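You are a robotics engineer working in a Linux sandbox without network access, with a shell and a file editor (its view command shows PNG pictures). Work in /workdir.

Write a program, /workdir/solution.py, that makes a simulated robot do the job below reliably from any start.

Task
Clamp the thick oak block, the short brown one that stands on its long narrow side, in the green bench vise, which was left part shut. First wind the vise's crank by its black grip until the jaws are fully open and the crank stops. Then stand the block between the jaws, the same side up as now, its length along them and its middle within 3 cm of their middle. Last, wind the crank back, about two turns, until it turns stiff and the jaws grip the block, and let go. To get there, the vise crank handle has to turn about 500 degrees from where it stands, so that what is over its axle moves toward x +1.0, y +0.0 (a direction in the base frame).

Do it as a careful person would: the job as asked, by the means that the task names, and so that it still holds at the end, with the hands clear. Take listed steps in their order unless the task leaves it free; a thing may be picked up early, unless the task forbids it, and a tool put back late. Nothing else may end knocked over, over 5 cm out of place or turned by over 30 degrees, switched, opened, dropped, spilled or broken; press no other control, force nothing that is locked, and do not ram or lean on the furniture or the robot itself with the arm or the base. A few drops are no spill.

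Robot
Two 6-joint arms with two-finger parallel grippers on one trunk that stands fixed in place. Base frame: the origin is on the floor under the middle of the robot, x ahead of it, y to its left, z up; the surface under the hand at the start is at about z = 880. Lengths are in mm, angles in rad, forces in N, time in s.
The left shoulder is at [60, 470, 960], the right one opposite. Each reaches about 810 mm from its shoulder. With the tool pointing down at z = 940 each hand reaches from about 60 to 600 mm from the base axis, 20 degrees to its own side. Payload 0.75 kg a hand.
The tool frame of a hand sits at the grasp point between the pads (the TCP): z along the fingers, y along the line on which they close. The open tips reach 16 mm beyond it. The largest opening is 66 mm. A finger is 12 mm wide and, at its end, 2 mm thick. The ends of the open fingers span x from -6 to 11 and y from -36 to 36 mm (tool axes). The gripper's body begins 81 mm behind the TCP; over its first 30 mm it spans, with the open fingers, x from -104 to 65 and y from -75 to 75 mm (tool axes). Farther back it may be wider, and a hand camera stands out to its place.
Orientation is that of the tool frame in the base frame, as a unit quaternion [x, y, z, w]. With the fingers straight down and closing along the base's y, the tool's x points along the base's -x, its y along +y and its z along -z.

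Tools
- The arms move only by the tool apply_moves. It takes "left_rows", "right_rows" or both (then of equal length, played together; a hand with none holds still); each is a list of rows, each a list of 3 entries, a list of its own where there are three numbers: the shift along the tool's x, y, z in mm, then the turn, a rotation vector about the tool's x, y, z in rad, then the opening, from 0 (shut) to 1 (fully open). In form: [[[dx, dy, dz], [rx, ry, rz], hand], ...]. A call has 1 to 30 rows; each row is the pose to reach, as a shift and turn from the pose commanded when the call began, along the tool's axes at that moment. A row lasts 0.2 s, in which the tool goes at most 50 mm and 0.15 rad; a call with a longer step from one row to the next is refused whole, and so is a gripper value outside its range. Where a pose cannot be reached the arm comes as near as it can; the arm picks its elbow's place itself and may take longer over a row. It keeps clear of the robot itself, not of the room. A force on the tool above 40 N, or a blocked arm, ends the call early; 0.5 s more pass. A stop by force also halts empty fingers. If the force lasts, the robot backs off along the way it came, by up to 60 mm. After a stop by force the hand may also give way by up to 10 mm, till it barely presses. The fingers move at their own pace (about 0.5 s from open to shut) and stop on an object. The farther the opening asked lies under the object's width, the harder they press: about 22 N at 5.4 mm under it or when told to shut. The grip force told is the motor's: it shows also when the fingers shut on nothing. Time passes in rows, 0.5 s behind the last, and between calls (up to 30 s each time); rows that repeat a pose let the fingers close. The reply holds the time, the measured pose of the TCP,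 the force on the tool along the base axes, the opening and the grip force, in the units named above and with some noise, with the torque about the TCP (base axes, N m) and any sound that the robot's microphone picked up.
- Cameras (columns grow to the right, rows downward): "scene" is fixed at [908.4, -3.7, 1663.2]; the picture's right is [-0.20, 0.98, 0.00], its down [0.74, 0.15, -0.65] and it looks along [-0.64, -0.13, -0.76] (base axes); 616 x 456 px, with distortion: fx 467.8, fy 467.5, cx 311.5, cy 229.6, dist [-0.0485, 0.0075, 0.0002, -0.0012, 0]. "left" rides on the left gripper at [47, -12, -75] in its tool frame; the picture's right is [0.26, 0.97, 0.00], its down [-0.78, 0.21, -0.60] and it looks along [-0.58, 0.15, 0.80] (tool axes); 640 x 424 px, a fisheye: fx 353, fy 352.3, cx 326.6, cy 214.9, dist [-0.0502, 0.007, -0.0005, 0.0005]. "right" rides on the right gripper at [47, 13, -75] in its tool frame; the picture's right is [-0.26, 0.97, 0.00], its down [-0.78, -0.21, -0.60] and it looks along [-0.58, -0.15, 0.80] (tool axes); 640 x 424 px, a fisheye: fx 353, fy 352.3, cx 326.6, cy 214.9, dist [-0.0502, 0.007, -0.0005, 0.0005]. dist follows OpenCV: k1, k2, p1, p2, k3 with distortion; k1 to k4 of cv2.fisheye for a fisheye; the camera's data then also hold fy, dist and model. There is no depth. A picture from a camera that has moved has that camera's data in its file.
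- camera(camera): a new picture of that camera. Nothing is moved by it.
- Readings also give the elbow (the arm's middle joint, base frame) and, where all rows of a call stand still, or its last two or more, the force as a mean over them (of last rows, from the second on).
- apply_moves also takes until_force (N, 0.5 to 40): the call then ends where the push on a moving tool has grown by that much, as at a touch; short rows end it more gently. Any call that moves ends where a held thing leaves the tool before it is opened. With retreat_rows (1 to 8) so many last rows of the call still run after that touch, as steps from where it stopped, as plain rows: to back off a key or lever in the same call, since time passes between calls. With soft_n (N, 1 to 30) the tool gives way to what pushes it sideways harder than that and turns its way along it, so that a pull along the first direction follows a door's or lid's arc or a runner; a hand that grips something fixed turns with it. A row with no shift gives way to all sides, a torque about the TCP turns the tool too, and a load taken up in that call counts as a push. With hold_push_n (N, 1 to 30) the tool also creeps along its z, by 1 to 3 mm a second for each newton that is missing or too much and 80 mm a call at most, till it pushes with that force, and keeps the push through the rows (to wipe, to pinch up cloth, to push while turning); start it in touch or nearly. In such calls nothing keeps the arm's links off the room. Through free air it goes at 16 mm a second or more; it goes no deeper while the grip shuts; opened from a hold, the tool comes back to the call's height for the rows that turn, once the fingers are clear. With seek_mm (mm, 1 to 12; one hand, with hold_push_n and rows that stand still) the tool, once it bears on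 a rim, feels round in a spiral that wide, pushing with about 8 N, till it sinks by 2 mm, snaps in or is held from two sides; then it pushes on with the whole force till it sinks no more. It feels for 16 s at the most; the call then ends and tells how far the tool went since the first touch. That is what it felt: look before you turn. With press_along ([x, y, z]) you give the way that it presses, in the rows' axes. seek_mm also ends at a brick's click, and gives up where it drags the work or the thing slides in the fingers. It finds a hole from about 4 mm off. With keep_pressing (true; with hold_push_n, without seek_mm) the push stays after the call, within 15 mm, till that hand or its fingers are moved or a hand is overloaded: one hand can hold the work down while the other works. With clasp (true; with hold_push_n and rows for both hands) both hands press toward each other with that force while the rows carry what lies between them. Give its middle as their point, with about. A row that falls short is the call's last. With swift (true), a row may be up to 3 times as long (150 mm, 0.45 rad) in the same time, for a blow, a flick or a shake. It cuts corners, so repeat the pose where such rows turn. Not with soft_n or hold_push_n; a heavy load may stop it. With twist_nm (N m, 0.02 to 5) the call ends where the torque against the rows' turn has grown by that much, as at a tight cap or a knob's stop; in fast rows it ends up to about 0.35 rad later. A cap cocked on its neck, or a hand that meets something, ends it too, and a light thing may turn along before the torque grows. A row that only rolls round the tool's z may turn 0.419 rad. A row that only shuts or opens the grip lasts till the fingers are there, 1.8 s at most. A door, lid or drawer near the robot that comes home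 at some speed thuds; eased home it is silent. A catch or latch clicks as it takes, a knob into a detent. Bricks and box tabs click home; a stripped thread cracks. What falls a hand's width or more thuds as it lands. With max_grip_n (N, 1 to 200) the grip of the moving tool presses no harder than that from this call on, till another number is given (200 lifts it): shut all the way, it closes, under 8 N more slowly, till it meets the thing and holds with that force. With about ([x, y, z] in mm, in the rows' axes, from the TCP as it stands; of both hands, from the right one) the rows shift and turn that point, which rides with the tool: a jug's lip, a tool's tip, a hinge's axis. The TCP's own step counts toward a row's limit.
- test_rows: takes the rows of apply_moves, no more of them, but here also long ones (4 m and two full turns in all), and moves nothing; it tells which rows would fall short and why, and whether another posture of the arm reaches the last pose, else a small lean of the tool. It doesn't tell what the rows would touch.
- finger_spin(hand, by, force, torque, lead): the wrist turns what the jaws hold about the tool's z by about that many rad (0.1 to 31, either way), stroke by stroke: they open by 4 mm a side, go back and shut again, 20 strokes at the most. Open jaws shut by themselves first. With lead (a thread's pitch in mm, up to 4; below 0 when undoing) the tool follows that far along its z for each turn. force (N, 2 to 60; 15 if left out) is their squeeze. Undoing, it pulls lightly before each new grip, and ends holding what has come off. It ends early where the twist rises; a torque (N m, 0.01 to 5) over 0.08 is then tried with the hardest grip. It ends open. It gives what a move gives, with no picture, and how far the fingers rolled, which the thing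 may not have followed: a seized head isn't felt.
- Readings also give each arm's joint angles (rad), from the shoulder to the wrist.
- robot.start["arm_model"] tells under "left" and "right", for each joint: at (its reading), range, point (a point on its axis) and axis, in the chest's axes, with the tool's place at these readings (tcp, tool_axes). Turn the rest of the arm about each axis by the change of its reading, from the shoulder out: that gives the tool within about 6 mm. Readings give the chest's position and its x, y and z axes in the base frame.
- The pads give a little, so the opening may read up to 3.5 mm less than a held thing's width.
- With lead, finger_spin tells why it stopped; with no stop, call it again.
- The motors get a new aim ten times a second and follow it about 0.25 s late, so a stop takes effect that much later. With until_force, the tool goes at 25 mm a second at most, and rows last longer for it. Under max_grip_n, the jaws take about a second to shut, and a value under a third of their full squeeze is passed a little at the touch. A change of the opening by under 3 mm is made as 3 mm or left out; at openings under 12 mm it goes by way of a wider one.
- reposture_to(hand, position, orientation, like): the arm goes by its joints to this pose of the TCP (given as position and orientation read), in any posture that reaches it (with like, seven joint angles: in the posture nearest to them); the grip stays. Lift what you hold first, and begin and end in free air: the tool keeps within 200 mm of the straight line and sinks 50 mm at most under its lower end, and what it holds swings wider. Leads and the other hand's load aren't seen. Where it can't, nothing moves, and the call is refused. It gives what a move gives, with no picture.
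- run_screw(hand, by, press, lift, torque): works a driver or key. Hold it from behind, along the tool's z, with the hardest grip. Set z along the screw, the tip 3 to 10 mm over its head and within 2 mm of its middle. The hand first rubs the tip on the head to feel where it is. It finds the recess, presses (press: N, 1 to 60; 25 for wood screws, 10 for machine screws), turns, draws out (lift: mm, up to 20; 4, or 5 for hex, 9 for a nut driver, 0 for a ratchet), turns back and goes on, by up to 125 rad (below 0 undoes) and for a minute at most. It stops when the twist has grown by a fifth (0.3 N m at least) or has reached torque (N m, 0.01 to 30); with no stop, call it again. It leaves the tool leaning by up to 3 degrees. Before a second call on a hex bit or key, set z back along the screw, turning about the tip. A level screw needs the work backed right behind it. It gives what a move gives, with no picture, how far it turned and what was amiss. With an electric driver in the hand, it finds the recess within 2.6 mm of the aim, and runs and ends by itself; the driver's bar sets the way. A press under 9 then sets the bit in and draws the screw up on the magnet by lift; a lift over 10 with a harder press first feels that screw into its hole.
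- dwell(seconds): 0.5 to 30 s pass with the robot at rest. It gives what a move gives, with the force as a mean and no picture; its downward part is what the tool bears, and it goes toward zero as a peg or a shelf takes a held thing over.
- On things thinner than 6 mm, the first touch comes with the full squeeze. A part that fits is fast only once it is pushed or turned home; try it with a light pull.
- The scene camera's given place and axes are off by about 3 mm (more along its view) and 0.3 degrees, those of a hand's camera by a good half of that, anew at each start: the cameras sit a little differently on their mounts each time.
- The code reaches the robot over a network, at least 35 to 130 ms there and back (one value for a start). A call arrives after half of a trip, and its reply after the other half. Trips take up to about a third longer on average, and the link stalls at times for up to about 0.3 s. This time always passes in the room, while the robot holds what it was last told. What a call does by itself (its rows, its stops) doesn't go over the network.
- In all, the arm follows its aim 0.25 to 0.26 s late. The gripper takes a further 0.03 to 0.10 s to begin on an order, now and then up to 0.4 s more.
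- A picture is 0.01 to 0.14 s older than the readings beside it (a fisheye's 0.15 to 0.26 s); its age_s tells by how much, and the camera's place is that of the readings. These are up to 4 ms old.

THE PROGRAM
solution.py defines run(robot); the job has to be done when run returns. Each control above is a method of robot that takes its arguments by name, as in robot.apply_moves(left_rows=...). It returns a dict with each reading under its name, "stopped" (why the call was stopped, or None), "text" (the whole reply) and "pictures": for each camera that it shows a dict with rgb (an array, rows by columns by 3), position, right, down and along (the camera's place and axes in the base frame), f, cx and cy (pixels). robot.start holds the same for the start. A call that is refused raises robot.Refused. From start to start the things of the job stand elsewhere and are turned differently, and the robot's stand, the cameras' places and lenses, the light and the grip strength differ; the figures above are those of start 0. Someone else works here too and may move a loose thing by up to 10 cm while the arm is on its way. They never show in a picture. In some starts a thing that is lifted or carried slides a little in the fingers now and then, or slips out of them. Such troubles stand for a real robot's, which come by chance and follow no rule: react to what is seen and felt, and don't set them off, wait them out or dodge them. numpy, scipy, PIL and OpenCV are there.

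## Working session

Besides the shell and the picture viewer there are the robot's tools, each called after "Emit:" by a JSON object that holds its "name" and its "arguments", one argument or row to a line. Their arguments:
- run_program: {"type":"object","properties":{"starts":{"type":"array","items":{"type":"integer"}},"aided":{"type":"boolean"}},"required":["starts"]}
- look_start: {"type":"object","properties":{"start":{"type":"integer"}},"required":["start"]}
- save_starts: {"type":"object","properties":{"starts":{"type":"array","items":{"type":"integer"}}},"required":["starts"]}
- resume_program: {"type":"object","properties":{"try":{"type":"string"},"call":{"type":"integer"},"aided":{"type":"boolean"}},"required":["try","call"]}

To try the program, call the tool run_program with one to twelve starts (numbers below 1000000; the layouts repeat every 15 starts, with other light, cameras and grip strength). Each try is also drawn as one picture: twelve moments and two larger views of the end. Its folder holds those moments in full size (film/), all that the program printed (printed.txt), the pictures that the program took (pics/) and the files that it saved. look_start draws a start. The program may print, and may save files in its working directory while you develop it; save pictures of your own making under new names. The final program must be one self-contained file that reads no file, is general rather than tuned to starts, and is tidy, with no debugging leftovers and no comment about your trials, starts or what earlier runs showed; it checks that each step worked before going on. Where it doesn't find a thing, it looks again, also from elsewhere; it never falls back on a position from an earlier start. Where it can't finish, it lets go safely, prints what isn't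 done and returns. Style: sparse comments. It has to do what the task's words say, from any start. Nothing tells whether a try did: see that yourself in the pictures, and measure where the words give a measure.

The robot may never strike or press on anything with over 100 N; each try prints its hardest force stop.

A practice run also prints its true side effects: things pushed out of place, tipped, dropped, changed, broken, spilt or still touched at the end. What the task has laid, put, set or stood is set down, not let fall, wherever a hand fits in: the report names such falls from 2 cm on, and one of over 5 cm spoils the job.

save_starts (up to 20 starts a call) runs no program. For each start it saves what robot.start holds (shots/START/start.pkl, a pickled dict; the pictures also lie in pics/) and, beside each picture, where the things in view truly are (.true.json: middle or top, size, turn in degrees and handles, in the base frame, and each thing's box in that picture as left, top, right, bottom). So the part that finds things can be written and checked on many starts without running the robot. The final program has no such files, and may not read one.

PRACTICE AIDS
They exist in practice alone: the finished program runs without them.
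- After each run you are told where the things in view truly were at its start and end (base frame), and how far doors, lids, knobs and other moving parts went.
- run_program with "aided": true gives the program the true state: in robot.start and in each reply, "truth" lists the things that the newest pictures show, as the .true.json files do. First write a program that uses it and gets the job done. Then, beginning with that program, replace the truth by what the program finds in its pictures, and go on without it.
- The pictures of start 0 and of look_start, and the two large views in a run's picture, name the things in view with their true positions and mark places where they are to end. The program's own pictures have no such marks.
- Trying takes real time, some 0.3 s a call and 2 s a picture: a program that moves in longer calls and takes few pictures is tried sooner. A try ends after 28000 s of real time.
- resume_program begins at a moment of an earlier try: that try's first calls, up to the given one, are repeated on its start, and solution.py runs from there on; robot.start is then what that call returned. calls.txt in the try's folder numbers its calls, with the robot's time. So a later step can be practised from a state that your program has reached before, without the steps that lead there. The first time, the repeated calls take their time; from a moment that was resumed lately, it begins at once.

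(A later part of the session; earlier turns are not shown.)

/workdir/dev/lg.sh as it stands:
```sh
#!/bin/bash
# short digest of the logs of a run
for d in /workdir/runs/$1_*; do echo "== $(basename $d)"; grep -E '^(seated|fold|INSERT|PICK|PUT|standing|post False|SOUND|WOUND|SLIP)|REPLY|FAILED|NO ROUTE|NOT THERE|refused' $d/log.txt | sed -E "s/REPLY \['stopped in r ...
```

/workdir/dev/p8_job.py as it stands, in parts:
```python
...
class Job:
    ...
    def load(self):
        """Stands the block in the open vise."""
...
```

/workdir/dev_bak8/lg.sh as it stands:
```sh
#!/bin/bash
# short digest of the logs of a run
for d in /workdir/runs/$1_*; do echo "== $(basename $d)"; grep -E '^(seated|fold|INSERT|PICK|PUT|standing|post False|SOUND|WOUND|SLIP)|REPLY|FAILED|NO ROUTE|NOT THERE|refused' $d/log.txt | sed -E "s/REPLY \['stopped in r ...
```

Emit:
{"name": "run_program", "arguments": {
  "starts": [92,93,94,97,99,101,102,103,104,105,106,108]
}}

```text
start 92: the program ran to its end; ended at 542 s after 327 calls; force stops 2, the hardest at 40 N; side effects: none; picture: runs/056_start92/film.png
truly, at the start (base frame, mm): vise crank handle middle [358.0, -59.0, 925.0], turned to 500.0 degrees (shut 0.0, open 2880.0); oak corner block middle [710.0, -237.0, 922.0], turned 0.0 degrees; vise jaws top [370.0, -203.0, 960.0], turned 180.0 degrees; vise sliding jaw middle [370.0, -175.0, 960.0], slid to 8.3 (shut 0.0, open 48.0)
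truly, at the end (base frame, mm): vise crank handle middle [363.0, -63.0, 958.0], turned to 740.5 degrees (shut 0.0, open 2880.0); oak corner block middle [371.0, -201.0, 1003.0], turned 0.0 degrees; wood glue bottle middle [370.0, -670.0, 962.0], turned 160.0 degrees; vise sliding jaw middle [370.0, -179.0, 960.0], slid to 12.3 (shut 0.0, open 48.0); masking tape roll middle [310.0, -810.0, 898.0], turned 0.0 degrees
truly, parts that move: vise crank handle turns from 0 (shut) to 2880 (open) degrees: 500 at the start, -0 to 740.5 on the way, 740.5 at the end; vise sliding jaw slides from 0 (shut) to 48 (open) mm: 8.3 at the start, 0 to 12.3 on the way, 12.3 at the end
The block is clamped in the vise.

start 93: the program ran to its end; ended at 544 s after 340 calls; force stops 5, the hardest at 40 N; side effects: none; picture: runs/056_start93/film.png
truly, at the start (base frame, mm): vise crank handle middle [358.0, -159.0, 925.0], turned to 500.0 degrees (shut 0.0, open 2880.0); oak corner block middle [517.0, -362.0, 922.0], turned 0.0 degrees; vise jaws top [370.0, -303.0, 960.0], turned 180.0 degrees; vise sliding jaw middle [370.0, -275.0, 960.0], slid to 8.3 (shut 0.0, open 48.0)
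truly, at the end (base frame, mm): vise crank handle middle [364.0, -163.0, 958.0], turned to 737.4 degrees (shut 0.0, open 2880.0); oak corner block middle [364.0, -301.0, 1003.0], turned 0.0 degrees; vise sliding jaw middle [370.0, -279.0, 960.0], slid to 12.3 (shut 0.0, open 48.0); wood glue bottle middle [370.0, -770.0, 962.0], turned 160.0 degrees
truly, parts that move: vise crank handle turns from 0 (shut) to 2880 (open) degrees: 500 at the start, -0 to 737.4 on the way, 737.4 at the end; vise sliding jaw slides from 0 (shut) to 48 (open) mm: 8.3 at the start, 0 to 12.3 on the way, 12.3 at the end
The block is clamped in the vise.

start 94: the program ran to its end; ended at 537 s after 335 calls; force stops 0; side effects: none; picture: runs/056_start94/film.png
truly, at the start (base frame, mm): vise crank handle middle [295.0, 211.0, 925.0], turned to 500.0 degrees (shut 0.0, open 2880.0); oak corner block middle [560.0, 267.0, 922.0], turned 45.0 degrees; vise jaws top [405.0, 118.0, 960.0], turned -135.0 degrees; vise sliding jaw middle [385.0, 138.0, 960.0], slid to 8.3 (shut 0.0, open 48.0)
truly, at the end (base frame, mm): vise crank handle middle [301.0, 212.0, 958.0], turned to 742.8 degrees (shut 0.0, open 2880.0); oak corner block middle [403.0, 118.0, 1003.0], turned 45.0 degrees; vise sliding jaw middle [388.0, 135.0, 960.0], slid to 12.4 (shut 0.0, open 48.0)
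truly, parts that move: vise crank handle turns from 0 (shut) to 2880 (open) degrees: 500 at the start, -0 to 742.9 on the way, 742.8 at the end; vise sliding jaw slides from 0 (shut) to 48 (open) mm: 8.3 at the start, 0 to 12.4 on the way, 12.4 at the end
The block is clamped in the vise.

start 97: the program ran to its end; ended at 452 s after 272 calls; force stops 0; side effects: none; picture: runs/056_start97/film.png
truly, at the start (base frame, mm): vise crank handle middle [358.0, -59.0, 925.0], turned to 500.0 degrees (shut 0.0, open 2880.0); oak corner block middle [602.0, -231.0, 922.0], turned 0.0 degrees; vise jaws top [370.0, -203.0, 960.0], turned 180.0 degrees; vise sliding jaw middle [370.0, -175.0, 960.0], slid to 8.3 (shut 0.0, open 48.0)
truly, at the end (base frame, mm): vise crank handle middle [363.0, -63.0, 958.0], turned to 740.8 degrees (shut 0.0, open 2880.0); oak corner block middle [372.0, -201.0, 1003.0], turned 0.0 degrees; wood glue bottle middle [370.0, -670.0, 962.0], turned 160.0 degrees; vise sliding jaw middle [370.0, -179.0, 960.0], slid to 12.3 (shut 0.0, open 48.0); masking tape roll middle [310.0, -810.0, 898.0], turned 0.0 degrees
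truly, parts that move: vise crank handle turns from 0 (shut) to 2880 (open) degrees: 500 at the start, -0 to 740.9 on the way, 740.8 at the end; vise sliding jaw slides from 0 (shut) to 48 (open) mm: 8.3 at the start, 0 to 12.3 on the way, 12.3 at the end
The block is clamped in the vise.

start 99: the program ran to its end; ended at 466 s after 284 calls; force stops 1, the hardest at 40 N; side effects: none; picture: runs/056_start99/film.png
truly, at the start (base frame, mm): vise crank handle middle [358.0, -59.0, 925.0], turned to 500.0 degrees (shut 0.0, open 2880.0); oak corner block middle [638.0, -211.0, 922.0], turned 0.0 degrees; vise jaws top [370.0, -203.0, 960.0], turned 180.0 degrees; vise sliding jaw middle [370.0, -175.0, 960.0], slid to 8.3 (shut 0.0, open 48.0)
truly, at the end (base frame, mm): vise crank handle middle [364.0, -63.0, 958.0], turned to 739.3 degrees (shut 0.0, open 2880.0); oak corner block middle [372.0, -201.0, 1003.0], turned 0.0 degrees; wood glue bottle middle [370.0, -670.0, 962.0], turned 160.0 degrees; vise sliding jaw middle [370.0, -179.0, 960.0], slid to 12.3 (shut 0.0, open 48.0); masking tape roll middle [310.0, -810.0, 898.0], turned 0.0 degrees
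truly, parts that move: vise crank handle turns from 0 (shut) to 2880 (open) degrees: 500 at the start, -0 to 739.3 on the way, 739.3 at the end; vise sliding jaw slides from 0 (shut) to 48 (open) mm: 8.3 at the start, 0 to 12.3 on the way, 12.3 at the end
The block is clamped in the vise.

start 101: the program ran to its end; ended at 530 s after 314 calls; force stops 0; side effects: none; picture: runs/056_start101/film.png
truly, at the start (base frame, mm): vise crank handle middle [295.0, 211.0, 925.0], turned to 500.0 degrees (shut 0.0, open 2880.0); oak corner block middle [602.0, 257.0, 922.0], turned 45.0 degrees; vise jaws top [405.0, 118.0, 960.0], turned -135.0 degrees; vise sliding jaw middle [385.0, 138.0, 960.0], slid to 8.3 (shut 0.0, open 48.0)
truly, at the end (base frame, mm): vise crank handle middle [301.0, 212.0, 958.0], turned to 742.1 degrees (shut 0.0, open 2880.0); oak corner block middle [406.0, 121.0, 1003.0], turned 45.0 degrees; vise sliding jaw middle [388.0, 135.0, 960.0], slid to 12.4 (shut 0.0, open 48.0)
truly, parts that move: vise crank handle turns from 0 (shut) to 2880 (open) degrees: 500 at the start, -0 to 742.1 on the way, 742.1 at the end; vise sliding jaw slides from 0 (shut) to 48 (open) mm: 8.3 at the start, 0 to 12.4 on the way, 12.4 at the end
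The block is clamped in the vise.

start 102: the program ran to its end; ended at 464 s after 274 calls; force stops 2, the hardest at 40 N; side effects: none; picture: runs/056_start102/film.png
truly, at the start (base frame, mm): vise crank handle middle [408.0, -59.0, 925.0], turned to 500.0 degrees (shut 0.0, open 2880.0); oak corner block middle [664.0, -274.0, 922.0], turned 0.0 degrees; vise jaws top [420.0, -203.0, 960.0], turned 180.0 degrees; vise sliding jaw middle [420.0, -175.0, 960.0], slid to 8.3 (shut 0.0, open 48.0)
truly, at the end (base frame, mm): vise crank handle middle [413.0, -63.0, 958.0], turned to 740.4 degrees (shut 0.0, open 2880.0); oak corner block middle [421.0, -201.0, 1003.0], turned 0.0 degrees; wood glue bottle middle [420.0, -670.0, 962.0], turned 160.0 degrees; vise sliding jaw middle [420.0, -179.0, 960.0], slid to 12.3 (shut 0.0, open 48.0); masking tape roll middle [360.0, -810.0, 898.0], turned 0.0 degrees
truly, parts that move: vise crank handle turns from 0 (shut) to 2880 (open) degrees: 500 at the start, -0 to 740.4 on the way, 740.4 at the end; vise sliding jaw slides from 0 (shut) to 48 (open) mm: 8.3 at the start, 0 to 12.3 on the way, 12.3 at the end
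The block is clamped in the vise.

start 103: the program ran to its end; ended at 461 s after 275 calls; force stops 1, the hardest at 40 N; side effects: none; picture: runs/056_start103/film.png
truly, at the start (base frame, mm): vise crank handle middle [358.0, -59.0, 925.0], turned to 500.0 degrees (shut 0.0, open 2880.0); oak corner block middle [714.0, -218.0, 922.0], turned 0.0 degrees; vise jaws top [370.0, -203.0, 960.0], turned 180.0 degrees; vise sliding jaw middle [370.0, -175.0, 960.0], slid to 8.3 (shut 0.0, open 48.0)
truly, at the end (base frame, mm): vise crank handle middle [364.0, -63.0, 958.0], turned to 739.4 degrees (shut 0.0, open 2880.0); oak corner block middle [370.0, -201.0, 1003.0], turned 0.0 degrees; wood glue bottle middle [370.0, -670.0, 962.0], turned 160.0 degrees; vise sliding jaw middle [370.0, -179.0, 960.0], slid to 12.3 (shut 0.0, open 48.0); masking tape roll middle [310.0, -810.0, 898.0], turned 0.0 degrees
truly, parts that move: vise crank handle turns from 0 (shut) to 2880 (open) degrees: 500 at the start, -0 to 739.4 on the way, 739.4 at the end; vise sliding jaw slides from 0 (shut) to 48 (open) mm: 8.3 at the start, 0 to 12.3 on the way, 12.3 at the end
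The block is clamped in the vise.

start 104: the program ran to its end; ended at 496 s after 300 calls; force stops 5, the hardest at 40 N; side effects: none; picture: runs/056_start104/film.png
truly, at the start (base frame, mm): vise crank handle middle [366.0, 211.0, 925.0], turned to 500.0 degrees (shut 0.0, open 2880.0); oak corner block middle [668.0, 282.0, 922.0], turned 45.0 degrees; vise jaws top [476.0, 118.0, 960.0], turned -135.0 degrees; vise sliding jaw middle [456.0, 138.0, 960.0], slid to 8.3 (shut 0.0, open 48.0)
truly, at the end (base frame, mm): vise crank handle middle [372.0, 212.0, 958.0], turned to 742.9 degrees (shut 0.0, open 2880.0); oak corner block middle [474.0, 119.0, 1003.0], turned 45.0 degrees; vise jaws top [479.0, 115.0, 960.0], turned -135.0 degrees; vise sliding jaw middle [459.0, 135.0, 960.0], slid to 12.4 (shut 0.0, open 48.0)
truly, parts that move: vise crank handle turns from 0 (shut) to 2880 (open) degrees: 500 at the start, -0 to 742.9 on the way, 742.9 at the end; vise sliding jaw slides from 0 (shut) to 48 (open) mm: 8.3 at the start, 0 to 12.4 on the way, 12.4 at the end
The block is clamped in the vise.

start 105: the program ran to its end; ended at 507 s after 301 calls; force stops 1, the hardest at 40 N; side effects: none; picture: runs/056_start105/film.png
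truly, at the start (base frame, mm): vise crank handle middle [358.0, -59.0, 925.0], turned to 500.0 degrees (shut 0.0, open 2880.0); oak corner block middle [605.0, -222.0, 922.0], turned 0.0 degrees; vise jaws top [370.0, -203.0, 960.0], turned 180.0 degrees; vise sliding jaw middle [370.0, -175.0, 960.0], slid to 8.3 (shut 0.0, open 48.0)
truly, at the end (base frame, mm): vise crank handle middle [363.0, -63.0, 958.0], turned to 740.9 degrees (shut 0.0, open 2880.0); oak corner block middle [368.0, -201.0, 1003.0], turned 0.0 degrees; wood glue bottle middle [370.0, -670.0, 962.0], turned 160.0 degrees; vise sliding jaw middle [370.0, -179.0, 960.0], slid to 12.3 (shut 0.0, open 48.0); masking tape roll middle [310.0, -810.0, 898.0], turned 0.0 degrees
truly, parts that move: vise crank handle turns from 0 (shut) to 2880 (open) degrees: 500 at the start, -0 to 740.9 on the way, 740.9 at the end; vise sliding jaw slides from 0 (shut) to 48 (open) mm: 8.3 at the start, 0 to 12.3 on the way, 12.3 at the end
The block is clamped in the vise.

start 106: the program ran to its end; ended at 517 s after 304 calls; force stops 0; side effects: none; picture: runs/056_start106/film.png
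truly, at the start (base frame, mm): vise crank handle middle [295.0, 211.0, 925.0], turned to 500.0 degrees (shut 0.0, open 2880.0); oak corner block middle [670.0, 298.0, 922.0], turned 45.0 degrees; vise jaws top [405.0, 118.0, 960.0], turned -135.0 degrees; vise sliding jaw middle [385.0, 138.0, 960.0], slid to 8.3 (shut 0.0, open 48.0)
truly, at the end (base frame, mm): vise crank handle middle [301.0, 212.0, 958.0], turned to 742.5 degrees (shut 0.0, open 2880.0); oak corner block middle [403.0, 118.0, 1003.0], turned 45.0 degrees; vise sliding jaw middle [388.0, 135.0, 960.0], slid to 12.4 (shut 0.0, open 48.0)
truly, parts that move: vise crank handle turns from 0 (shut) to 2880 (open) degrees: 500 at the start, -0 to 742.7 on the way, 742.5 at the end; vise sliding jaw slides from 0 (shut) to 48 (open) mm: 8.3 at the start, 0 to 12.4 on the way, 12.4 at the end
The block is clamped in the vise.

start 108: the program ran to its end; ended at 565 s after 333 calls; force stops 5, the hardest at 40 N; side effects: none; picture: runs/056_start108/film.png
truly, at the start (base frame, mm): vise crank handle middle [358.0, -159.0, 925.0], turned to 500.0 degrees (shut 0.0, open 2880.0); oak corner block middle [517.0, -362.0, 922.0], turned 0.0 degrees; vise jaws top [370.0, -303.0, 960.0], turned 180.0 degrees; vise sliding jaw middle [370.0, -275.0, 960.0], slid to 8.3 (shut 0.0, open 48.0)
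truly, at the end (base frame, mm): vise crank handle middle [364.0, -163.0, 958.0], turned to 738.2 degrees (shut 0.0, open 2880.0); oak corner block middle [365.0, -301.0, 1003.0], turned 0.0 degrees; vise sliding jaw middle [370.0, -279.0, 960.0], slid to 12.3 (shut 0.0, open 48.0); wood glue bottle middle [370.0, -770.0, 962.0], turned 160.0 degrees
truly, parts that move: vise crank handle turns from 0 (shut) to 2880 (open) degrees: 500 at the start, -0 to 738.2 on the way, 738.2 at the end; vise sliding jaw slides from 0 (shut) to 48 (open) mm: 8.3 at the start, 0 to 12.3 on the way, 12.3 at the end
The block is clamped in the vise.
```

```bash
cd /workdir/dev; ./lg.sh 056; cat t41.py; cat t39.py
```

```text
== 056_start101
WOUND 0.9|fold [ 0.5  0.6  0.8 -0.5  1.5  1.3] [-21.9  13.8  54.1] [15.4 -7.9  3.7]|seated [1.1 3.  0.8]|standing right 0.51 129 [-3.1 -2.5 -0.2]|left NO ROUTE [ 1.8  0.   2.1 -0.9  1.4  1.1] [-0.   0.6  2.3  1.1  1.7 -1.3]|  TAKE FAILED (20, (1.6682426919095832)) 65.6|WOUND 741.86|standing left 0.5 83 [-2.2  7.7 -0.9]|
== 056_start102
WOUND -0.07|seated [1.4 2.2 0.5]|standing left 0.5 110 [-1.5 -0.5  0.4]|left STOP at 40 N |left STOP at 40 N |WOUND 741.8|standing left 0.52 69 [0.2 3.1 1.5]|
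== 056_start103
left STOP at 40 N |WOUND 0.1|seated [0.5 1.7 2. ]|standing left 0.52 104 [-2.3  0.9 -0.4]|WOUND 739.39|standing left 0.43 69 [0.2 4.  0.6]|
== 056_start104
WOUND 2.03|fold [ 0.5  0.8  0.9 -0.8  1.4  1.4] [-38.2  18.6  34.9] [11.7 -8.2  0.1]|seated [0.2 1.6 2.7]|left STOP at 40 N |left STOP at 40 N |left STOP at 40 N |left STOP at 40 N |left STOP at 40 N |standing right 0.58 100 [-1.2 -1.8 -0.3]|left REPLY ["left hand out of reach, approached as far as the arm can: row 1 (row 1: the arm can't take that p|WOUND 742.67|standing left 0.51 100 [-0.8  9.5 -0.2]|
== 056_start105
WOUND -0.3|seated [-1.  -0.5 -0.4]|standing left 0.5 132 [ 0.3  2.1 -0.7]|left STOP at 40 N |WOUND 740.71|standing left 0.61 54 [2.6 3.2 2. ]|
== 056_start106
WOUND 0.09|seated [ 1.2 -1.7 -0.1]|standing right 0.51 103 [-0.4  1.3 -1. ]|WOUND 742.33|standing left 0.49 101 [1.6 7.2 0.4]|
== 056_start108
left STOP at 40 N |WOUND 0.58|seated [-3.5 -2.2  0.2]|standing left 0.57 130 [ 3.4  2.8 -0.9]|left STOP at 40 N |left STOP at 40 N |left STOP at 40 N |  TAKE FAILED (80, (-0.10046006138212604)) 65.9|left STOP at 40 N |WOUND 738.23|standing left 0.39 72 [2.8 2.6 2.7]|
== 056_start92
left STOP at 40 N |WOUND -0.03|right STOPthe held thing left the tool; the commanded pose is now the measured one']|PUT BACK 0.0|standing left 0.16 116 [22.7 -4.4  0.1]|standing scene 0.19 39 [13.9 -2.2  0.2]|standing scene 0.19 39 [14.  -2.4  0.2]|standing right 0.21 94 [-7.3 11.7 -2.9]|seated [ 0.5 -0.1 -0.5]|standing left 0.61 113 [-0.7  0.2 -0.6]|left STOP at 40 N |WOUND 740.91|standing left 0.42 70 [-0.9  4.9  0.7]|
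== 056_start93
left STOP at 40 N |WOUND -0.31|seated [-3.4 -3.2  1.9]|standing left 0.51 134 [ 3.8  4.9 -1. ]|left STOP at 40 N |left STOP at 40 N |  TAKE FAILED (70, (0.5701258549983059)) 65.8|left STOP at 40 N |left STOP at 40 N |WOUND 737.67|standing left 0.45 62 [3.9 1.1 0.8]|
== 056_start94
WOUND 2.84|seated [-2.7  2.1  3. ]|standing right 0.52 125 [ 0.3 -1.7 -0.7]|left NO ROUTE [ 1.8 -0.   2.2 -0.8  1.4  1.1] [-0.   0.6  2.3  1.2  1.8 -1.3]|  TAKE FAILED (20, (1.6894381562096967)) 65.7|WOUND 743.18|standing left 0.52 82 [ 1.7  7.8 -0. ]|
== 056_start97
WOUND -0.27|seated [ 2.5  0.2 -0.4]|standing left 0.59 99 [-4.3  1.6 -1.5]|WOUND 740.6|standing left 0.46 69 [-2.6  8.9  0.8]|
== 056_start99
WOUND -0.26|seated [ 2.3  1.2 -0.1]|standing left 0.53 98 [-4.5  0.4 -1.1]|left STOP at 40 N |WOUND 738.8|standing left 0.57 57 [-1.1  2.8  2.3]|
from dv import *
C=pickle.load(open('closeups.pkl','rb'))
by={}
for d,n,tilt,a,b in C:
    if d[:3] in('051','052','053','054'): by.setdefault(d,[]).append((n,tilt,Pose(*a),Pose(*b)))
ims=[]; out=[]
for d,items in by.items():
    groups=[]
    for it in items:
        if groups and it[0]==groups[-1][-1][0]+1: groups[-1].append(it)
        else: groups.append([it])
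    for g in groups:
        side,tilt=g[0][1]; f=f'../runs/{d}/k{g[-1][0]+1:03d}_{side}.pkl'
        if not os.path.exists(f): continue
        K=pickle.load(open(f,'rb'))
        if not 30<K['arms'][side][3]<45: continue
        v=View(K['reply']['pictures'][side],side); pose=Pose(*K['arms'][side][:2]); mount=pose.inv()*v.pose
        z=np.arange(-40,18.,.5); P=np.column_stack([0*z+6,0*z-np.sign(mount.p[1])*19,z])
        red=v.lookup(cv2.blur(v.rgb[...,0].astype(np.float32)-v.rgb[...,2],(3,3)),v.project(pose(P)))
        i=np.argmax(red>red.max()*.45); E=pose(P[i])
        e=[42.5-b.inv()(E)[2] for b in (g[0][2],g[-1][3])]
        print(d,side,tilt,'z_edge',z[i],'top too high by: first %.1f close %.1f'%tuple(e),'max red',red.max().round())
        out.append((d,g[0][0],side,tilt,E))
        im=v.rgb.copy()
        for b,c in ((g[0][2],(0,255,0)),(g[-1][3],(255,0,0))):
            for sy in (-19,19):
                for p in v.project(b(grid(np.arange(-40,71,3.),(sy,),42.5))): 
                    if np.abs(p).max()<2000: cv2.circle(im,tuple(p.round().astype(int)),1,c,-1)
        ims.append(cv2.resize(im[:380,120:520,::-1],None,fx=.75,fy=.75,interpolation=cv2.INTER_AREA))
pickle.dump(out,open('edges.pkl','wb'))
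while len(ims)%5: ims.append(ims[0]*0)
cv2.imwrite('/workdir/pics/m.png',np.vstack([np.hstack(ims[i:i+5]) for i in range(0,len(ims),5)]))
from dv import *
import re
num=r'[-+]?\d+\.?\d*'
cases=[]
for f in sorted(glob.glob('../runs/0[1-9][0-9]_start*/log.txt')):
    tilt=None; prev=None
    for l in open(f):
        if l.startswith('plan merit') and ' view ' not in l:
            t=l.split(); prev=None
            tilt=(t[3],float(t[4])) if len(t)==11 else None
        elif l.startswith('  block') and tilt:
            t=l.split(); n=int(t[1]); v=[float(x) for x in re.findall(num,l.split('wood')[1].split('true')[0])]
            m,c=float(t[6]),float(t[8]); P=Pose(v[1:4],rot(np.radians(v[4:7])))
            if prev is not None:
                d=(P.p-prev.p); ax=prev.R[:,0]*np.sign(prev.R[0,0])
                r=np.degrees(rotvec(P.R@prev.R.T)); side=np.cross(UP,ax)
                cases.append((f.split('/')[2],n,tilt,prev,P))
                print(f.split('/')[2],n,tilt,'m %.2f c %.2f'%(m,c),'d',np.array([d@ax,d@side,d[2]]),'r',np.array([r@ax,r@side,r[2]]))
            prev=P
pickle.dump([(a,b,c,(d.p,d.R),(e.p,e.R)) for a,b,c,d,e in cases],open('closeups.pkl','wb'))
```

View /workdir/runs/056_start103/film.png

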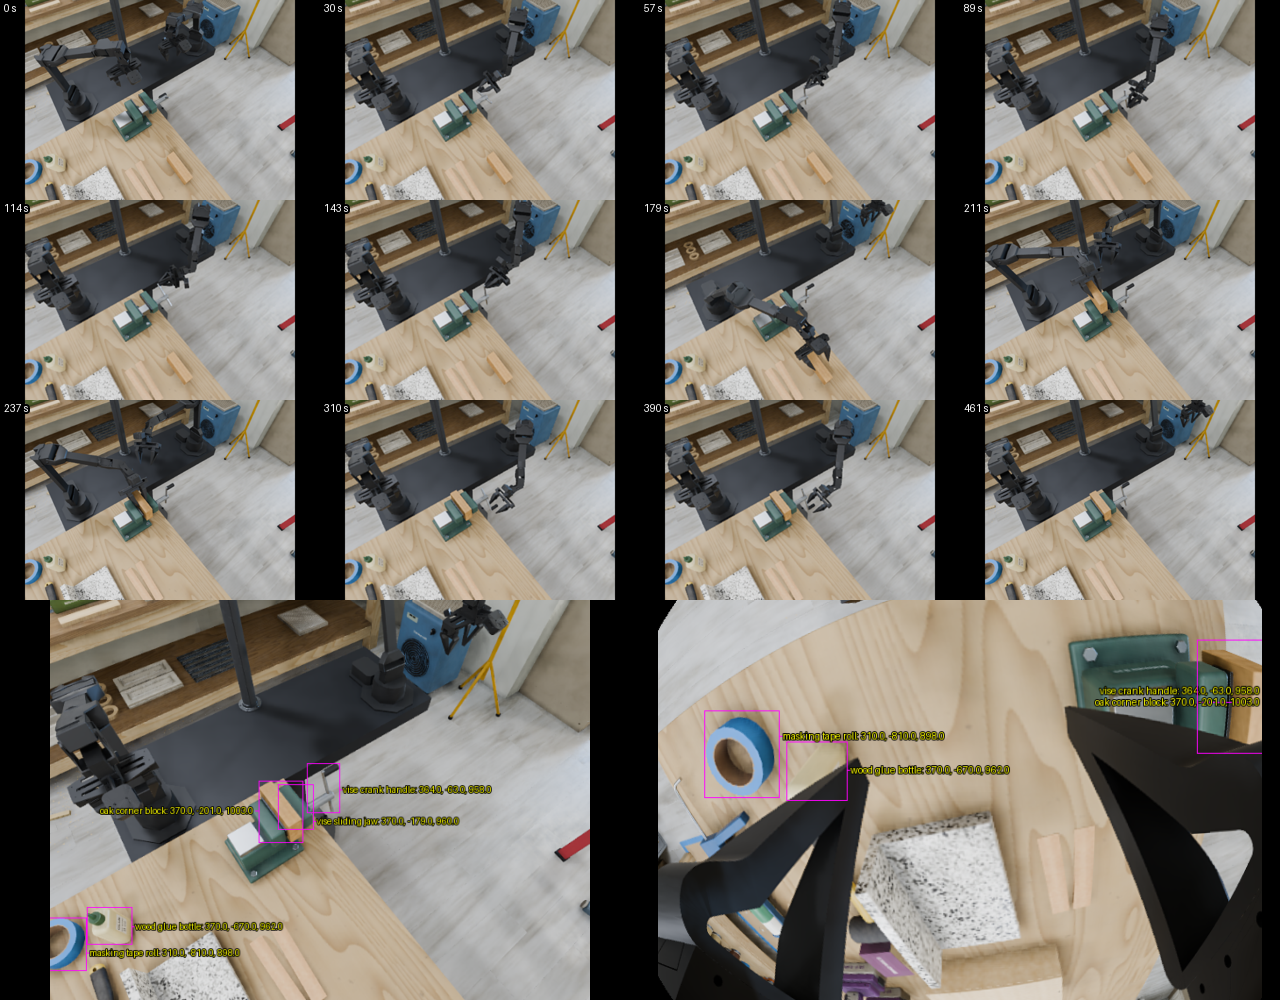

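```bash
cd /workdir/dev; grep -n -A22 '^seated' ../runs/056_start104/log.txt | cut -c1-260; python3 - <<'E'
import pickle, numpy as np
np.set_printoptions(precision=2,suppress=True,linewidth=220)
R=pickle.load(open('/workdir/runs/056_start104/rec.pkl','rb'))
idx=[i for i,r in enumerate(R) if r['stopped']]
for i in range(idx[0]-6,idx[-1]+6):
    r=R[i]; print(i,r['side'],round(r['clock'],1),'p',r['pose'][0].round(1),'lead',(r['aim'][0]-r['pose'][0]).round(1),'q',r['q'],'F',r['f'],r['w'],bool(r['stopped']))
E
```

```text
114:seated [0.2 1.6 2.7]
115-left REPLY ['stopped in row 4 (left hand): the force on the tool passed its limit at 40 N (the readings are from after the stop); the commanded pose is now the measured one']
116-left REPLY ['stopped in row 4 (left hand): the force on the tool passed its limit at 40 N (the readings are from after the stop); the commanded pose is now the measured one']
117-left REPLY ['stopped in row 4 (left hand): the force on the tool passed its limit at 40 N (the readings are from after the stop); the commanded pose is now the measured one']
118-left REPLY ['stopped in row 2 (left hand): the force on the tool passed its limit at 40 N (the readings are from after the stop); the commanded pose is now the measured one']
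119-left REPLY ['stopped in row 6 (left hand): the force on the tool passed its limit at 40 N (the readings are from after the stop); the commanded pose is now the measured one']
120-  align 25 right m 0.49 n 242 ang 2 [-6.2  6.6 10.4] [ 2.1  5.6 -0.8]
121-standing right 0.58 100 [-1.2 -1.8 -0.3]
122-  sight 26 m 0.38 n 315 grip 24.55 ang 2.4 (was 2.0) true None err [ 9.6  8.7 15.6] [-3.1  1.  -0.4]
123-  sight 27 m 0.41 n 249 grip 22.98 ang 2.1 (was 2.4) true None err [11.3  7.5 12.7] [-3.1  0.8 -0.3]
124-  ready off [ 1.3  1.6 -0.1]
125-  take 2.14 30 87.97 off [-1.  -0.6 -1.5] [ 0.1  0.2  2.1  1.4  1.7 -0.8]
126-    sent 22 done 22.1 lead 0.0 push 11 F 13 [ 3.3  7.1 10.1] 16.8 [-0.6  0.4  0.8] -0.01 [-0.4  0.3  0.6] None
127-    sent 42 done 46.0 lead -3.9 push 7 F 8 [0.1 4.2 7. ] 16.8 [-4.5 -2.3 -3.2] 3.42 [-1.6  0.8  1.2] None
128-    sent 62 done 67.1 lead -4.9 push 5 F 5 [2.7 2.9 3.8] 16.8 [ -5.3  -0.5 -10.1] 8.91 [-3.6  1.8  1. ] None
129-    sent 82 done 84.5 lead -2.4 push 1 F 5 [3.2 3.2 0.5] 16.6 [ -2.1   4.5 -13.3] 11.77 [-3.9  4.6  0.1] None
130-    sent 102 done 96.6 lead 5.5 push 6 F 17 [-6.3 14.8  6.5] 16.2 [ 2.4  5.9 -3.3] 5.23 [-0.1  8.1  0.3] None
131-    sent 120 done 120.5 lead -0.4 push 6 F 14 [-4.6  9.2  9.8] 16.2 [ 1.5  1.9 -0.9] 5.64 [0.8 6.9 3.6] None
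132-  sight 28 m 0.38 n 128 grip 17.78 ang 116.3 (was 120.5) true None err [21.1  9.   9.6] [-2.2  0.7  1.5]
133-  ready off [ 3.6  6.5 -3.6]
134-  take 116.31 50 104.5 off [-0.6 -0.8  0.3] [ 0.3  0.6  2.5  2.   1.7 -1.3]
135-    sent 136 done 138.3 lead -2.0 push 1 F 9 [-5.8  6.6  1.7] 19.1 [ 1.9  1.5 -1.9] 1.62 [0.3 0.2 0.1] None
136-    sent 156 done 157.0 lead -0.7 push 1 F 12 [-6.1  8.9  5.4] 19.1 [ 1.2  0.8 -0.8] 1.98 [0.6 0.3 1. ] None
117 left 224.5 p [ 466.6  127.7 1025.8] lead [-0.8  0.9  2.2] q [ 0.98  0.77  0.73 -0.85  1.81  1.67] F [ 14.3 -23.8  13. ] 37.6 False
118 left 225.5 p [ 466.4  128.  1025.8] lead [-0.6  0.6 -2.8] q [ 0.98  0.75  0.75 -0.85  1.8   1.68] F [  9.5 -17.4  14.1] 37.6 False
119 left 226.4 p [ 466.6  128.1 1025.6] lead [-0.8  0.5 -7.6] q [ 0.98  0.74  0.77 -0.85  1.79  1.69] F [ 11.4 -21.4  18.5] 37.6 False
120 left 227.8 p [ 465.7  127.4 1027.3] lead [0.1 1.2 4.3] q [ 0.98  0.76  0.74 -0.84  1.81  1.67] F [-16.8  25.8 -10.5] 37.6 False
121 left 234.9 p [ 466.5  126.7 1027.8] lead [-0.7  1.9  3.8] q [ 0.98  0.76  0.74 -0.84  1.81  1.68] F [ 2.8 -3.9  2.5] 44.2 False
122 left 235.9 p [ 466.5  126.7 1027.8] lead [-0.7  1.9  3.8] q [ 0.98  0.76  0.74 -0.84  1.81  1.68] F [ 2.7 -3.1  2.3] 44.2 False
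123 left 237.1 p [ 466.7  126.2 1028.9] lead [0. 0. 0.] q [ 0.97  0.8   0.65 -0.83  1.86  1.62] F [ 15.3 -24.5  12.6] 45.4 True
124 left 238.7 p [ 466.7  126.3 1029.3] lead [0. 0. 0.] q [ 0.97  0.8   0.64 -0.82  1.86  1.61] F [ 4.1 -5.8  1.2] 45.4 True
125 left 239.8 p [ 466.8  126.2 1029.3] lead [0. 0. 0.] q [ 0.97  0.8   0.64 -0.82  1.87  1.6 ] F [ 10.1 -14.6   6.1] 45.4 True
126 left 241.2 p [ 466.8  126.2 1029.4] lead [-2.2  2.7 27.8] q [ 0.97  0.8   0.64 -0.82  1.87  1.6 ] F [ -1.6   9.8 -21.7] 45.4 False
127 left 242.1 p [ 466.9  126.2 1029.4] lead [0. 0. 0.] q [ 0.97  0.8   0.63 -0.82  1.87  1.6 ] F [ 11.1 -14.5   6.7] 45.4 True
128 left 243.7 p [ 464.   128.4 1042.2] lead [0. 0. 0.] q [ 0.97  0.78  0.62 -0.82  1.88  1.58] F [ 2.  -4.   5.9] 45.4 True
129 left 245.5 p [ 464.4  134.4 1060.8] lead [-5.4  2.8 26.4] q [ 0.97  0.79  0.57 -0.87  1.93  1.52] F [-1.1  1.8 -8.4] 52.4 False
130 left 247.0 p [ 455.   135.  1090.6] lead [-5.3  4.4 26.6] q [ 0.99  0.74  0.56 -0.89  1.94  1.52] F [ 1.1 -1.5 -7.3] 52.4 False
131 left 248.6 p [ 454.7  135.1 1092. ] lead [-5.   4.3 25.2] q [ 0.99  0.73  0.56 -0.89  1.94  1.52] F [ 16.1 -23.6   6.4] 66.0 False
132 right 252.7 p [ 283.8 -469.7 1179.1] lead [-3.8 -0.3  0.6] q [-0.01 -0.37  1.53  0.01  1.98 -0.01] F [11.6  1.1 10.2] 66.0 False
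133 left 259.8 p [ 380.1  330.5 1106. ] lead [-6.3 -1.5 14.1] q [-0.07  0.2   1.63  1.11  1.99 -0.13] F [17.9  2.   0. ] 66.0 False
```

View /workdir/runs/056_start104/film.png

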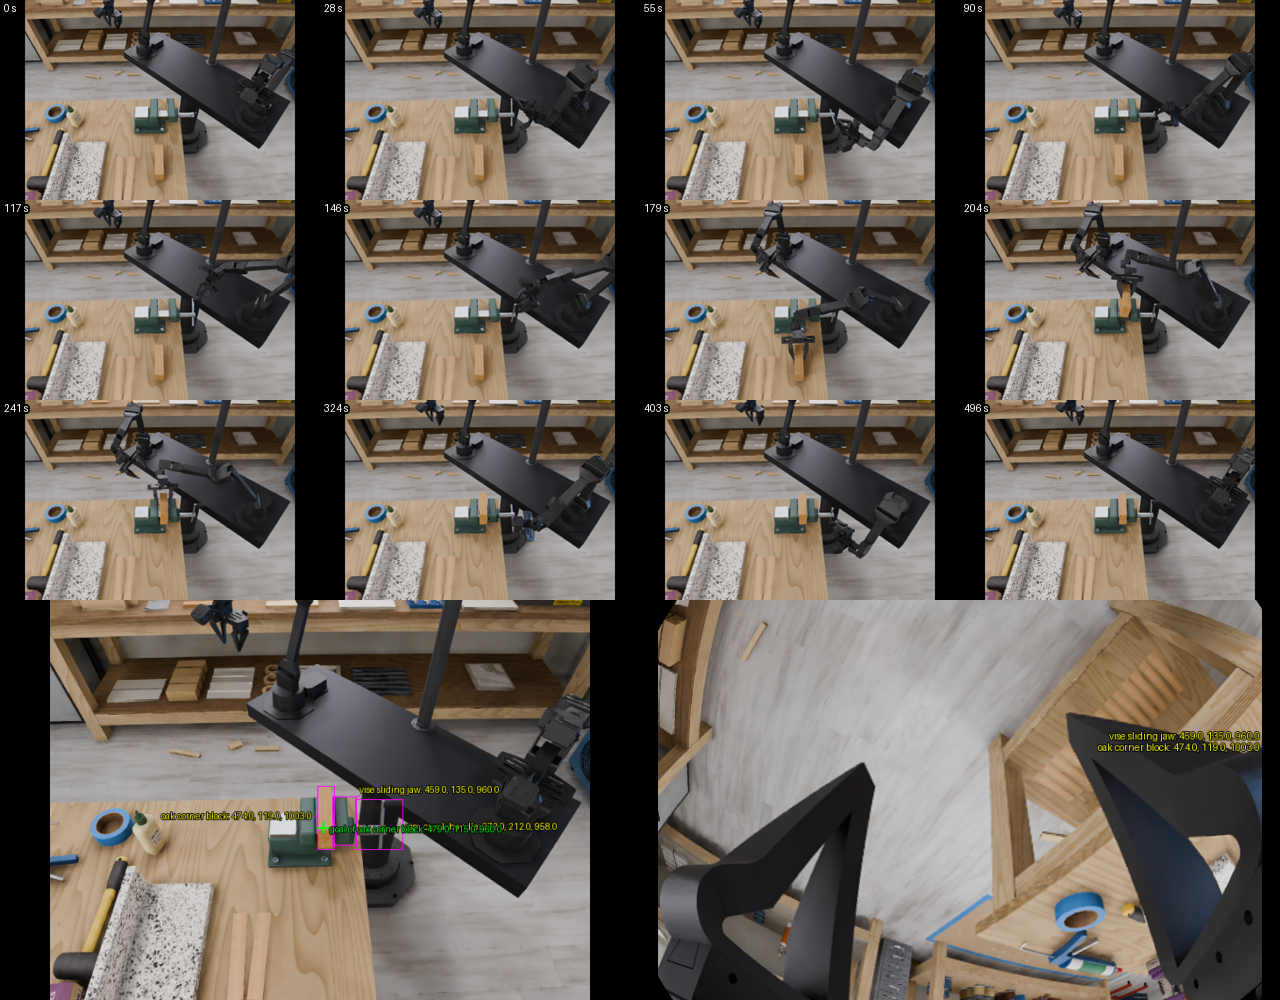

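```bash
cd /workdir/dev; OMP_NUM_THREADS=1 python3 t39.py | grep '^056'; sed -i "s/in('051','052','053','054')/in(sys.argv[1:])/" t41.py; sed -i '1a import sys' t41.py; OMP_NUM_THREADS=1 python3 t41.py 056; grep -B14 -A22 '^grasp off' ../runs/056_start104/log.txt | cut -c1-230
```

```text
056_start101 12 ('left', 25.0) m 0.43 c 0.68 d [0.3 1.  0.2] r [ 0.5  1.2 -0.2]
056_start102 10 ('right', 35.0) m 0.44 c 0.45 d [4.  3.5 9. ] r [-0.8 -3.6  0.6]
056_start103 10 ('right', 50.0) m 0.53 c 0.69 d [-6.2  2.3 -1. ] r [0.5 0.8 1.6]
056_start104 10 ('left', 50.0) m 0.35 c 0.55 d [ 4.  -3.1  6.1] r [ 0.1 -0.5  1.3]
056_start105 10 ('right', 25.0) m 0.59 c 0.78 d [-0.8 -5.  -0.5] r [-1.   0.2 -0.1]
056_start105 11 ('right', 25.0) m 0.48 c 0.71 d [-0.8  0.2  0.4] r [ 0.3 -0.3  0.1]
056_start106 12 ('left', 60.0) m 0.40 c 0.40 d [-5.4  1.   1.4] r [ 0.   0.4 -1.1]
056_start108 11 ('right', 10.0) m 0.53 c 0.87 d [ 5.6  7.8 -0.5] r [0.4 1.3 0.5]
056_start108 12 ('right', 10.0) m 0.50 c 0.83 d [-0.1  0.2  0.3] r [-0.   0.1  0.1]
056_start92 10 ('right', 50.0) m 0.49 c 0.85 d [ 3.1 -4.5  2.1] r [ 0.3 -0.2 -0.2]
056_start92 11 ('right', 50.0) m 0.48 c 0.59 d [0.2 0.3 0.2] r [ 0.3 -0.1  0.1]
056_start92 19 ('right', 50.0) m 0.49 c 0.84 d [ 3.2 -4.8  2.3] r [ 0.7 -0.3 -0.3]
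056_start92 20 ('right', 50.0) m 0.51 c 0.59 d [ 0.4  0.3 -0.1] r [ 0.2  0.1 -0. ]
056_start93 10 ('right', 10.0) m 0.52 c 0.81 d [-0.2  8.2  1.2] r [ 1.2 -1.1  1.7]
056_start93 11 ('right', 10.0) m 0.52 c 0.76 d [0.3 0.6 0.9] r [-0.2  0.   0.1]
056_start94 12 ('left', 15.0) m 0.40 c 0.51 d [ 1.1 -4.   0.8] r [-0.1 -0.3  1.1]
056_start94 13 ('left', 15.0) m 0.38 c 0.46 d [ 1.1  0.4 -0.6] r [ 0.2  0.4 -0.1]
056_start97 10 ('right', 25.0) m 0.53 c 0.80 d [ 6.5 -2.8 -0.5] r [-0.1  1.3 -0.5]
056_start99 10 ('right', 35.0) m 0.44 c 0.61 d [ 7.  -3.   1.7] r [ 0.1  1.4 -0.1]
056_start101 left 25.0 z_edge -13.5 top too high by: first -3.3 close -2.8 max red 100.0
056_start102 right 35.0 z_edge -15.5 top too high by: first -2.1 close 6.1 max red 67.0
056_start103 right 50.0 z_edge -19.5 top too high by: first -1.1 close -1.8 max red 48.0
056_start104 left 50.0 z_edge -40.0 top too high by: first -10.8 close -4.8 max red 96.0
056_start105 right 25.0 z_edge -13.5 top too high by: first -1.8 close -1.6 max red 55.0
056_start106 left 60.0 z_edge -40.0 top too high by: first -8.4 close -6.5 max red 77.0
056_start108 right 10.0 z_edge -11.0 top too high by: first -3.7 close -3.2 max red 75.0
056_start92 right 50.0 z_edge -19.5 top too high by: first -3.9 close -1.8 max red 70.0
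056_start92 right 50.0 z_edge -27.0 top too high by: first -4.4 close -2.4 max red 72.0
056_start93 right 10.0 z_edge -9.5 top too high by: first -1.2 close 1.1 max red 53.0
056_start94 left 15.0 z_edge -12.0 top too high by: first 0.4 close 0.7 max red 87.0
056_start97 right 25.0 z_edge -10.5 top too high by: first -0.8 close -0.8 max red 60.0
056_start99 right 35.0 z_edge -20.5 top too high by: first -3.8 close -1.4 max red 51.0
    sent 0 done 6.5 lead 6.4 push 14 F 18 [-16.   -1.3  -8.1] 16.4 [-7.6 -4.5 -3.3] 0.0 [-1.9  2.5 -5.1] None
    sent -3 done 7.0 lead 9.8 push 17 F 18 [-16.5  -5.5  -5.8] 16.3 [-10.7  -7.9  -3.7] 0.0 [-1.5  2.2 -5. ] None
    sent -6 done 7.0 lead 12.8 push 22 F 26 [-24.2  -2.9  -9.4] 16.3 [-14.2 -10.4  -4.5] 0.0 [-1.4  2.1 -5. ] None
    sent -9 done 7.1 lead 15.9 push 28 F 33 [-31.8  -3.2  -9.2] 16.3 [-17.4 -13.2  -5.1] 0.0 [-1.3  1.9 -5. ] None
  sight 7 m 0.33 n 317 grip 19.27 ang 2.0 (was 7.1) true None err [ 3.9  8.3 -5. ] [1.3 4.7 1.8]
  sight 7 m 0.33 n 316 grip 19.04 ang 2.0 (was 7.1) true None err [ 3.9  8.3 -5. ] [1.3 4.7 1.8]
WOUND 2.03
  cand 8 scene c 1.93 m 0.69 n 37 [668.1 279.6 922.6] 44.84 true None
  cand 8 scene c 1.07 m 0.31 n 51 [675.7 271.3 922.8] 56.12 true None
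  cand 8 scene c 1.05 m 0.38 n 51 [655.1 210.7 924.1] 45.06 true None
plan merit,side,tilt,turn,lean,share,ease,gap 0.49 left 50.0 -1.57 10 0 0.2 25 10.0
plan merit,side,tilt,turn,lean,share,ease,gap 87.73 view 270 30 -20 0.97 53.87 [ 0.6  0.6  0.6 -0.3  1.7  0.9]
  block 9 left s 53.9 m 0.49 c 1.94 n 147 wood 1.00 [664.2 286.9 911.4] [ 0.4  2.7 46.4] true None None
  block 10 left s 23.7 m 0.35 c 0.55 n 104 wood 1.00 [669.4 287.8 917.5] [ 0.7  2.3 47.7] true None None
grasp off [-0.5  2.1  0.2] [666.5 284.8 911.4] [ 0.5  1.1  0.4 -0.8  1.5  1.3] lead [-0.3 -1.  -1.4]
post True [ 414.7 -107.7 1081.8] [ 0.5  0.3  1.5  1.1  1.3 -0.7]
dangling False 95.76 93.08
fold [ 0.5  0.8  0.9 -0.8  1.4  1.4] [-38.2  18.6  34.9] [11.7 -8.2  0.1]
carry [-0.5 -0.9  5.5] [1.8 2.8 7.4] [ 0.5  0.9  0.7 -0.8  1.4  1.4] [-27.9  16.3  -7.4] 37.6 None
dangling False 99.28 94.8
carry [-0.9 -0.   0.8] [-7.9  5.7 27.3] [ 0.5  0.6  0.7 -0.8  1.6  1.2] [ 21.7 -12.4   2.7] 37.6 None
dangling False 103.68 103.32
carry [-1.6 -0.   4.2] [1.6 2.9 4. ] [ 1.   0.6  0.7 -0.9  1.8  1.6] [-5.8  8.3 -4.5] 37.6 None
dangling False 98.28 88.48
  align 15 right m 0.46 n 336 ang 2 [-6.6  6.4 10.6] [ 1.9  5.6 -0.8]
  held 15 right m 0.59 c 1.50 n 62 w 1.00 rel [  8.    3.  224.1] [-2.8 12.7 -3.4] true None None sd [1.8 3.4 0.5] [0.5 1.1 0.6] moved [-1.2 -1.4 15. ]
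  align 16 scene m 0.47 n 146 ang 1 [-0.1 -0.  -0.6] [0. 0. 0.]
  held 16 scene m 0.41 c 1.15 n 36 w 1.00 rel [  6.    6.6 224.2] [-2.5 13.3 -3. ] true None None sd [0.7 1.3 0.4] [0.4 0.9 0.4] moved [-1.1 -3.9  0.1]
over 83.0 [ 7.3  9.4 24.4]
  align 17 right m 0.46 n 327 ang 2 [-6.6  6.3 10.6] [ 1.9  5.7 -0.8]
  held 17 right m 0.57 c 1.47 n 65 w 1.00 rel [  8.7  -2.5 202.6] [-0.4  9.6 -0.4] true None None sd [1.5 2.7 0.6] [0.5 1.  0.5] moved [ 0.9  3.6 -1.3]
  align 18 scene m 0.46 n 141 ang 1 [-0.  -0.  -0.4] [0. 0. 0.]
  held 18 scene m 0.46 c 1.22 n 37 w 1.00 rel [  7.4  -0.2 203. ] [-0.2  9.5 -0.1] true None None sd [0.7 1.2 0.4] [0.4 0.8 0.4] moved [-0.6 -2.5  0.4]
over 83.0 [0.5 0.4 2.4]
  align 19 right m 0.47 n 297 ang 2 [-6.7  5.9 10.8] [ 1.8  5.8 -0.8]
  held 19 right m 0.63 c 1.48 n 67 w 1.00 rel [  6.9   0.2 185.6] [0.  9.2 0.5] true None None sd [1.5 2.5 0.7] [0.5 0.9 0.5] moved [-0.5 -0.8 -0.5]
  align 20 scene m 0.46 n 137 ang 1 [-0.   0.  -0.5] [0. 0. 0.]
```

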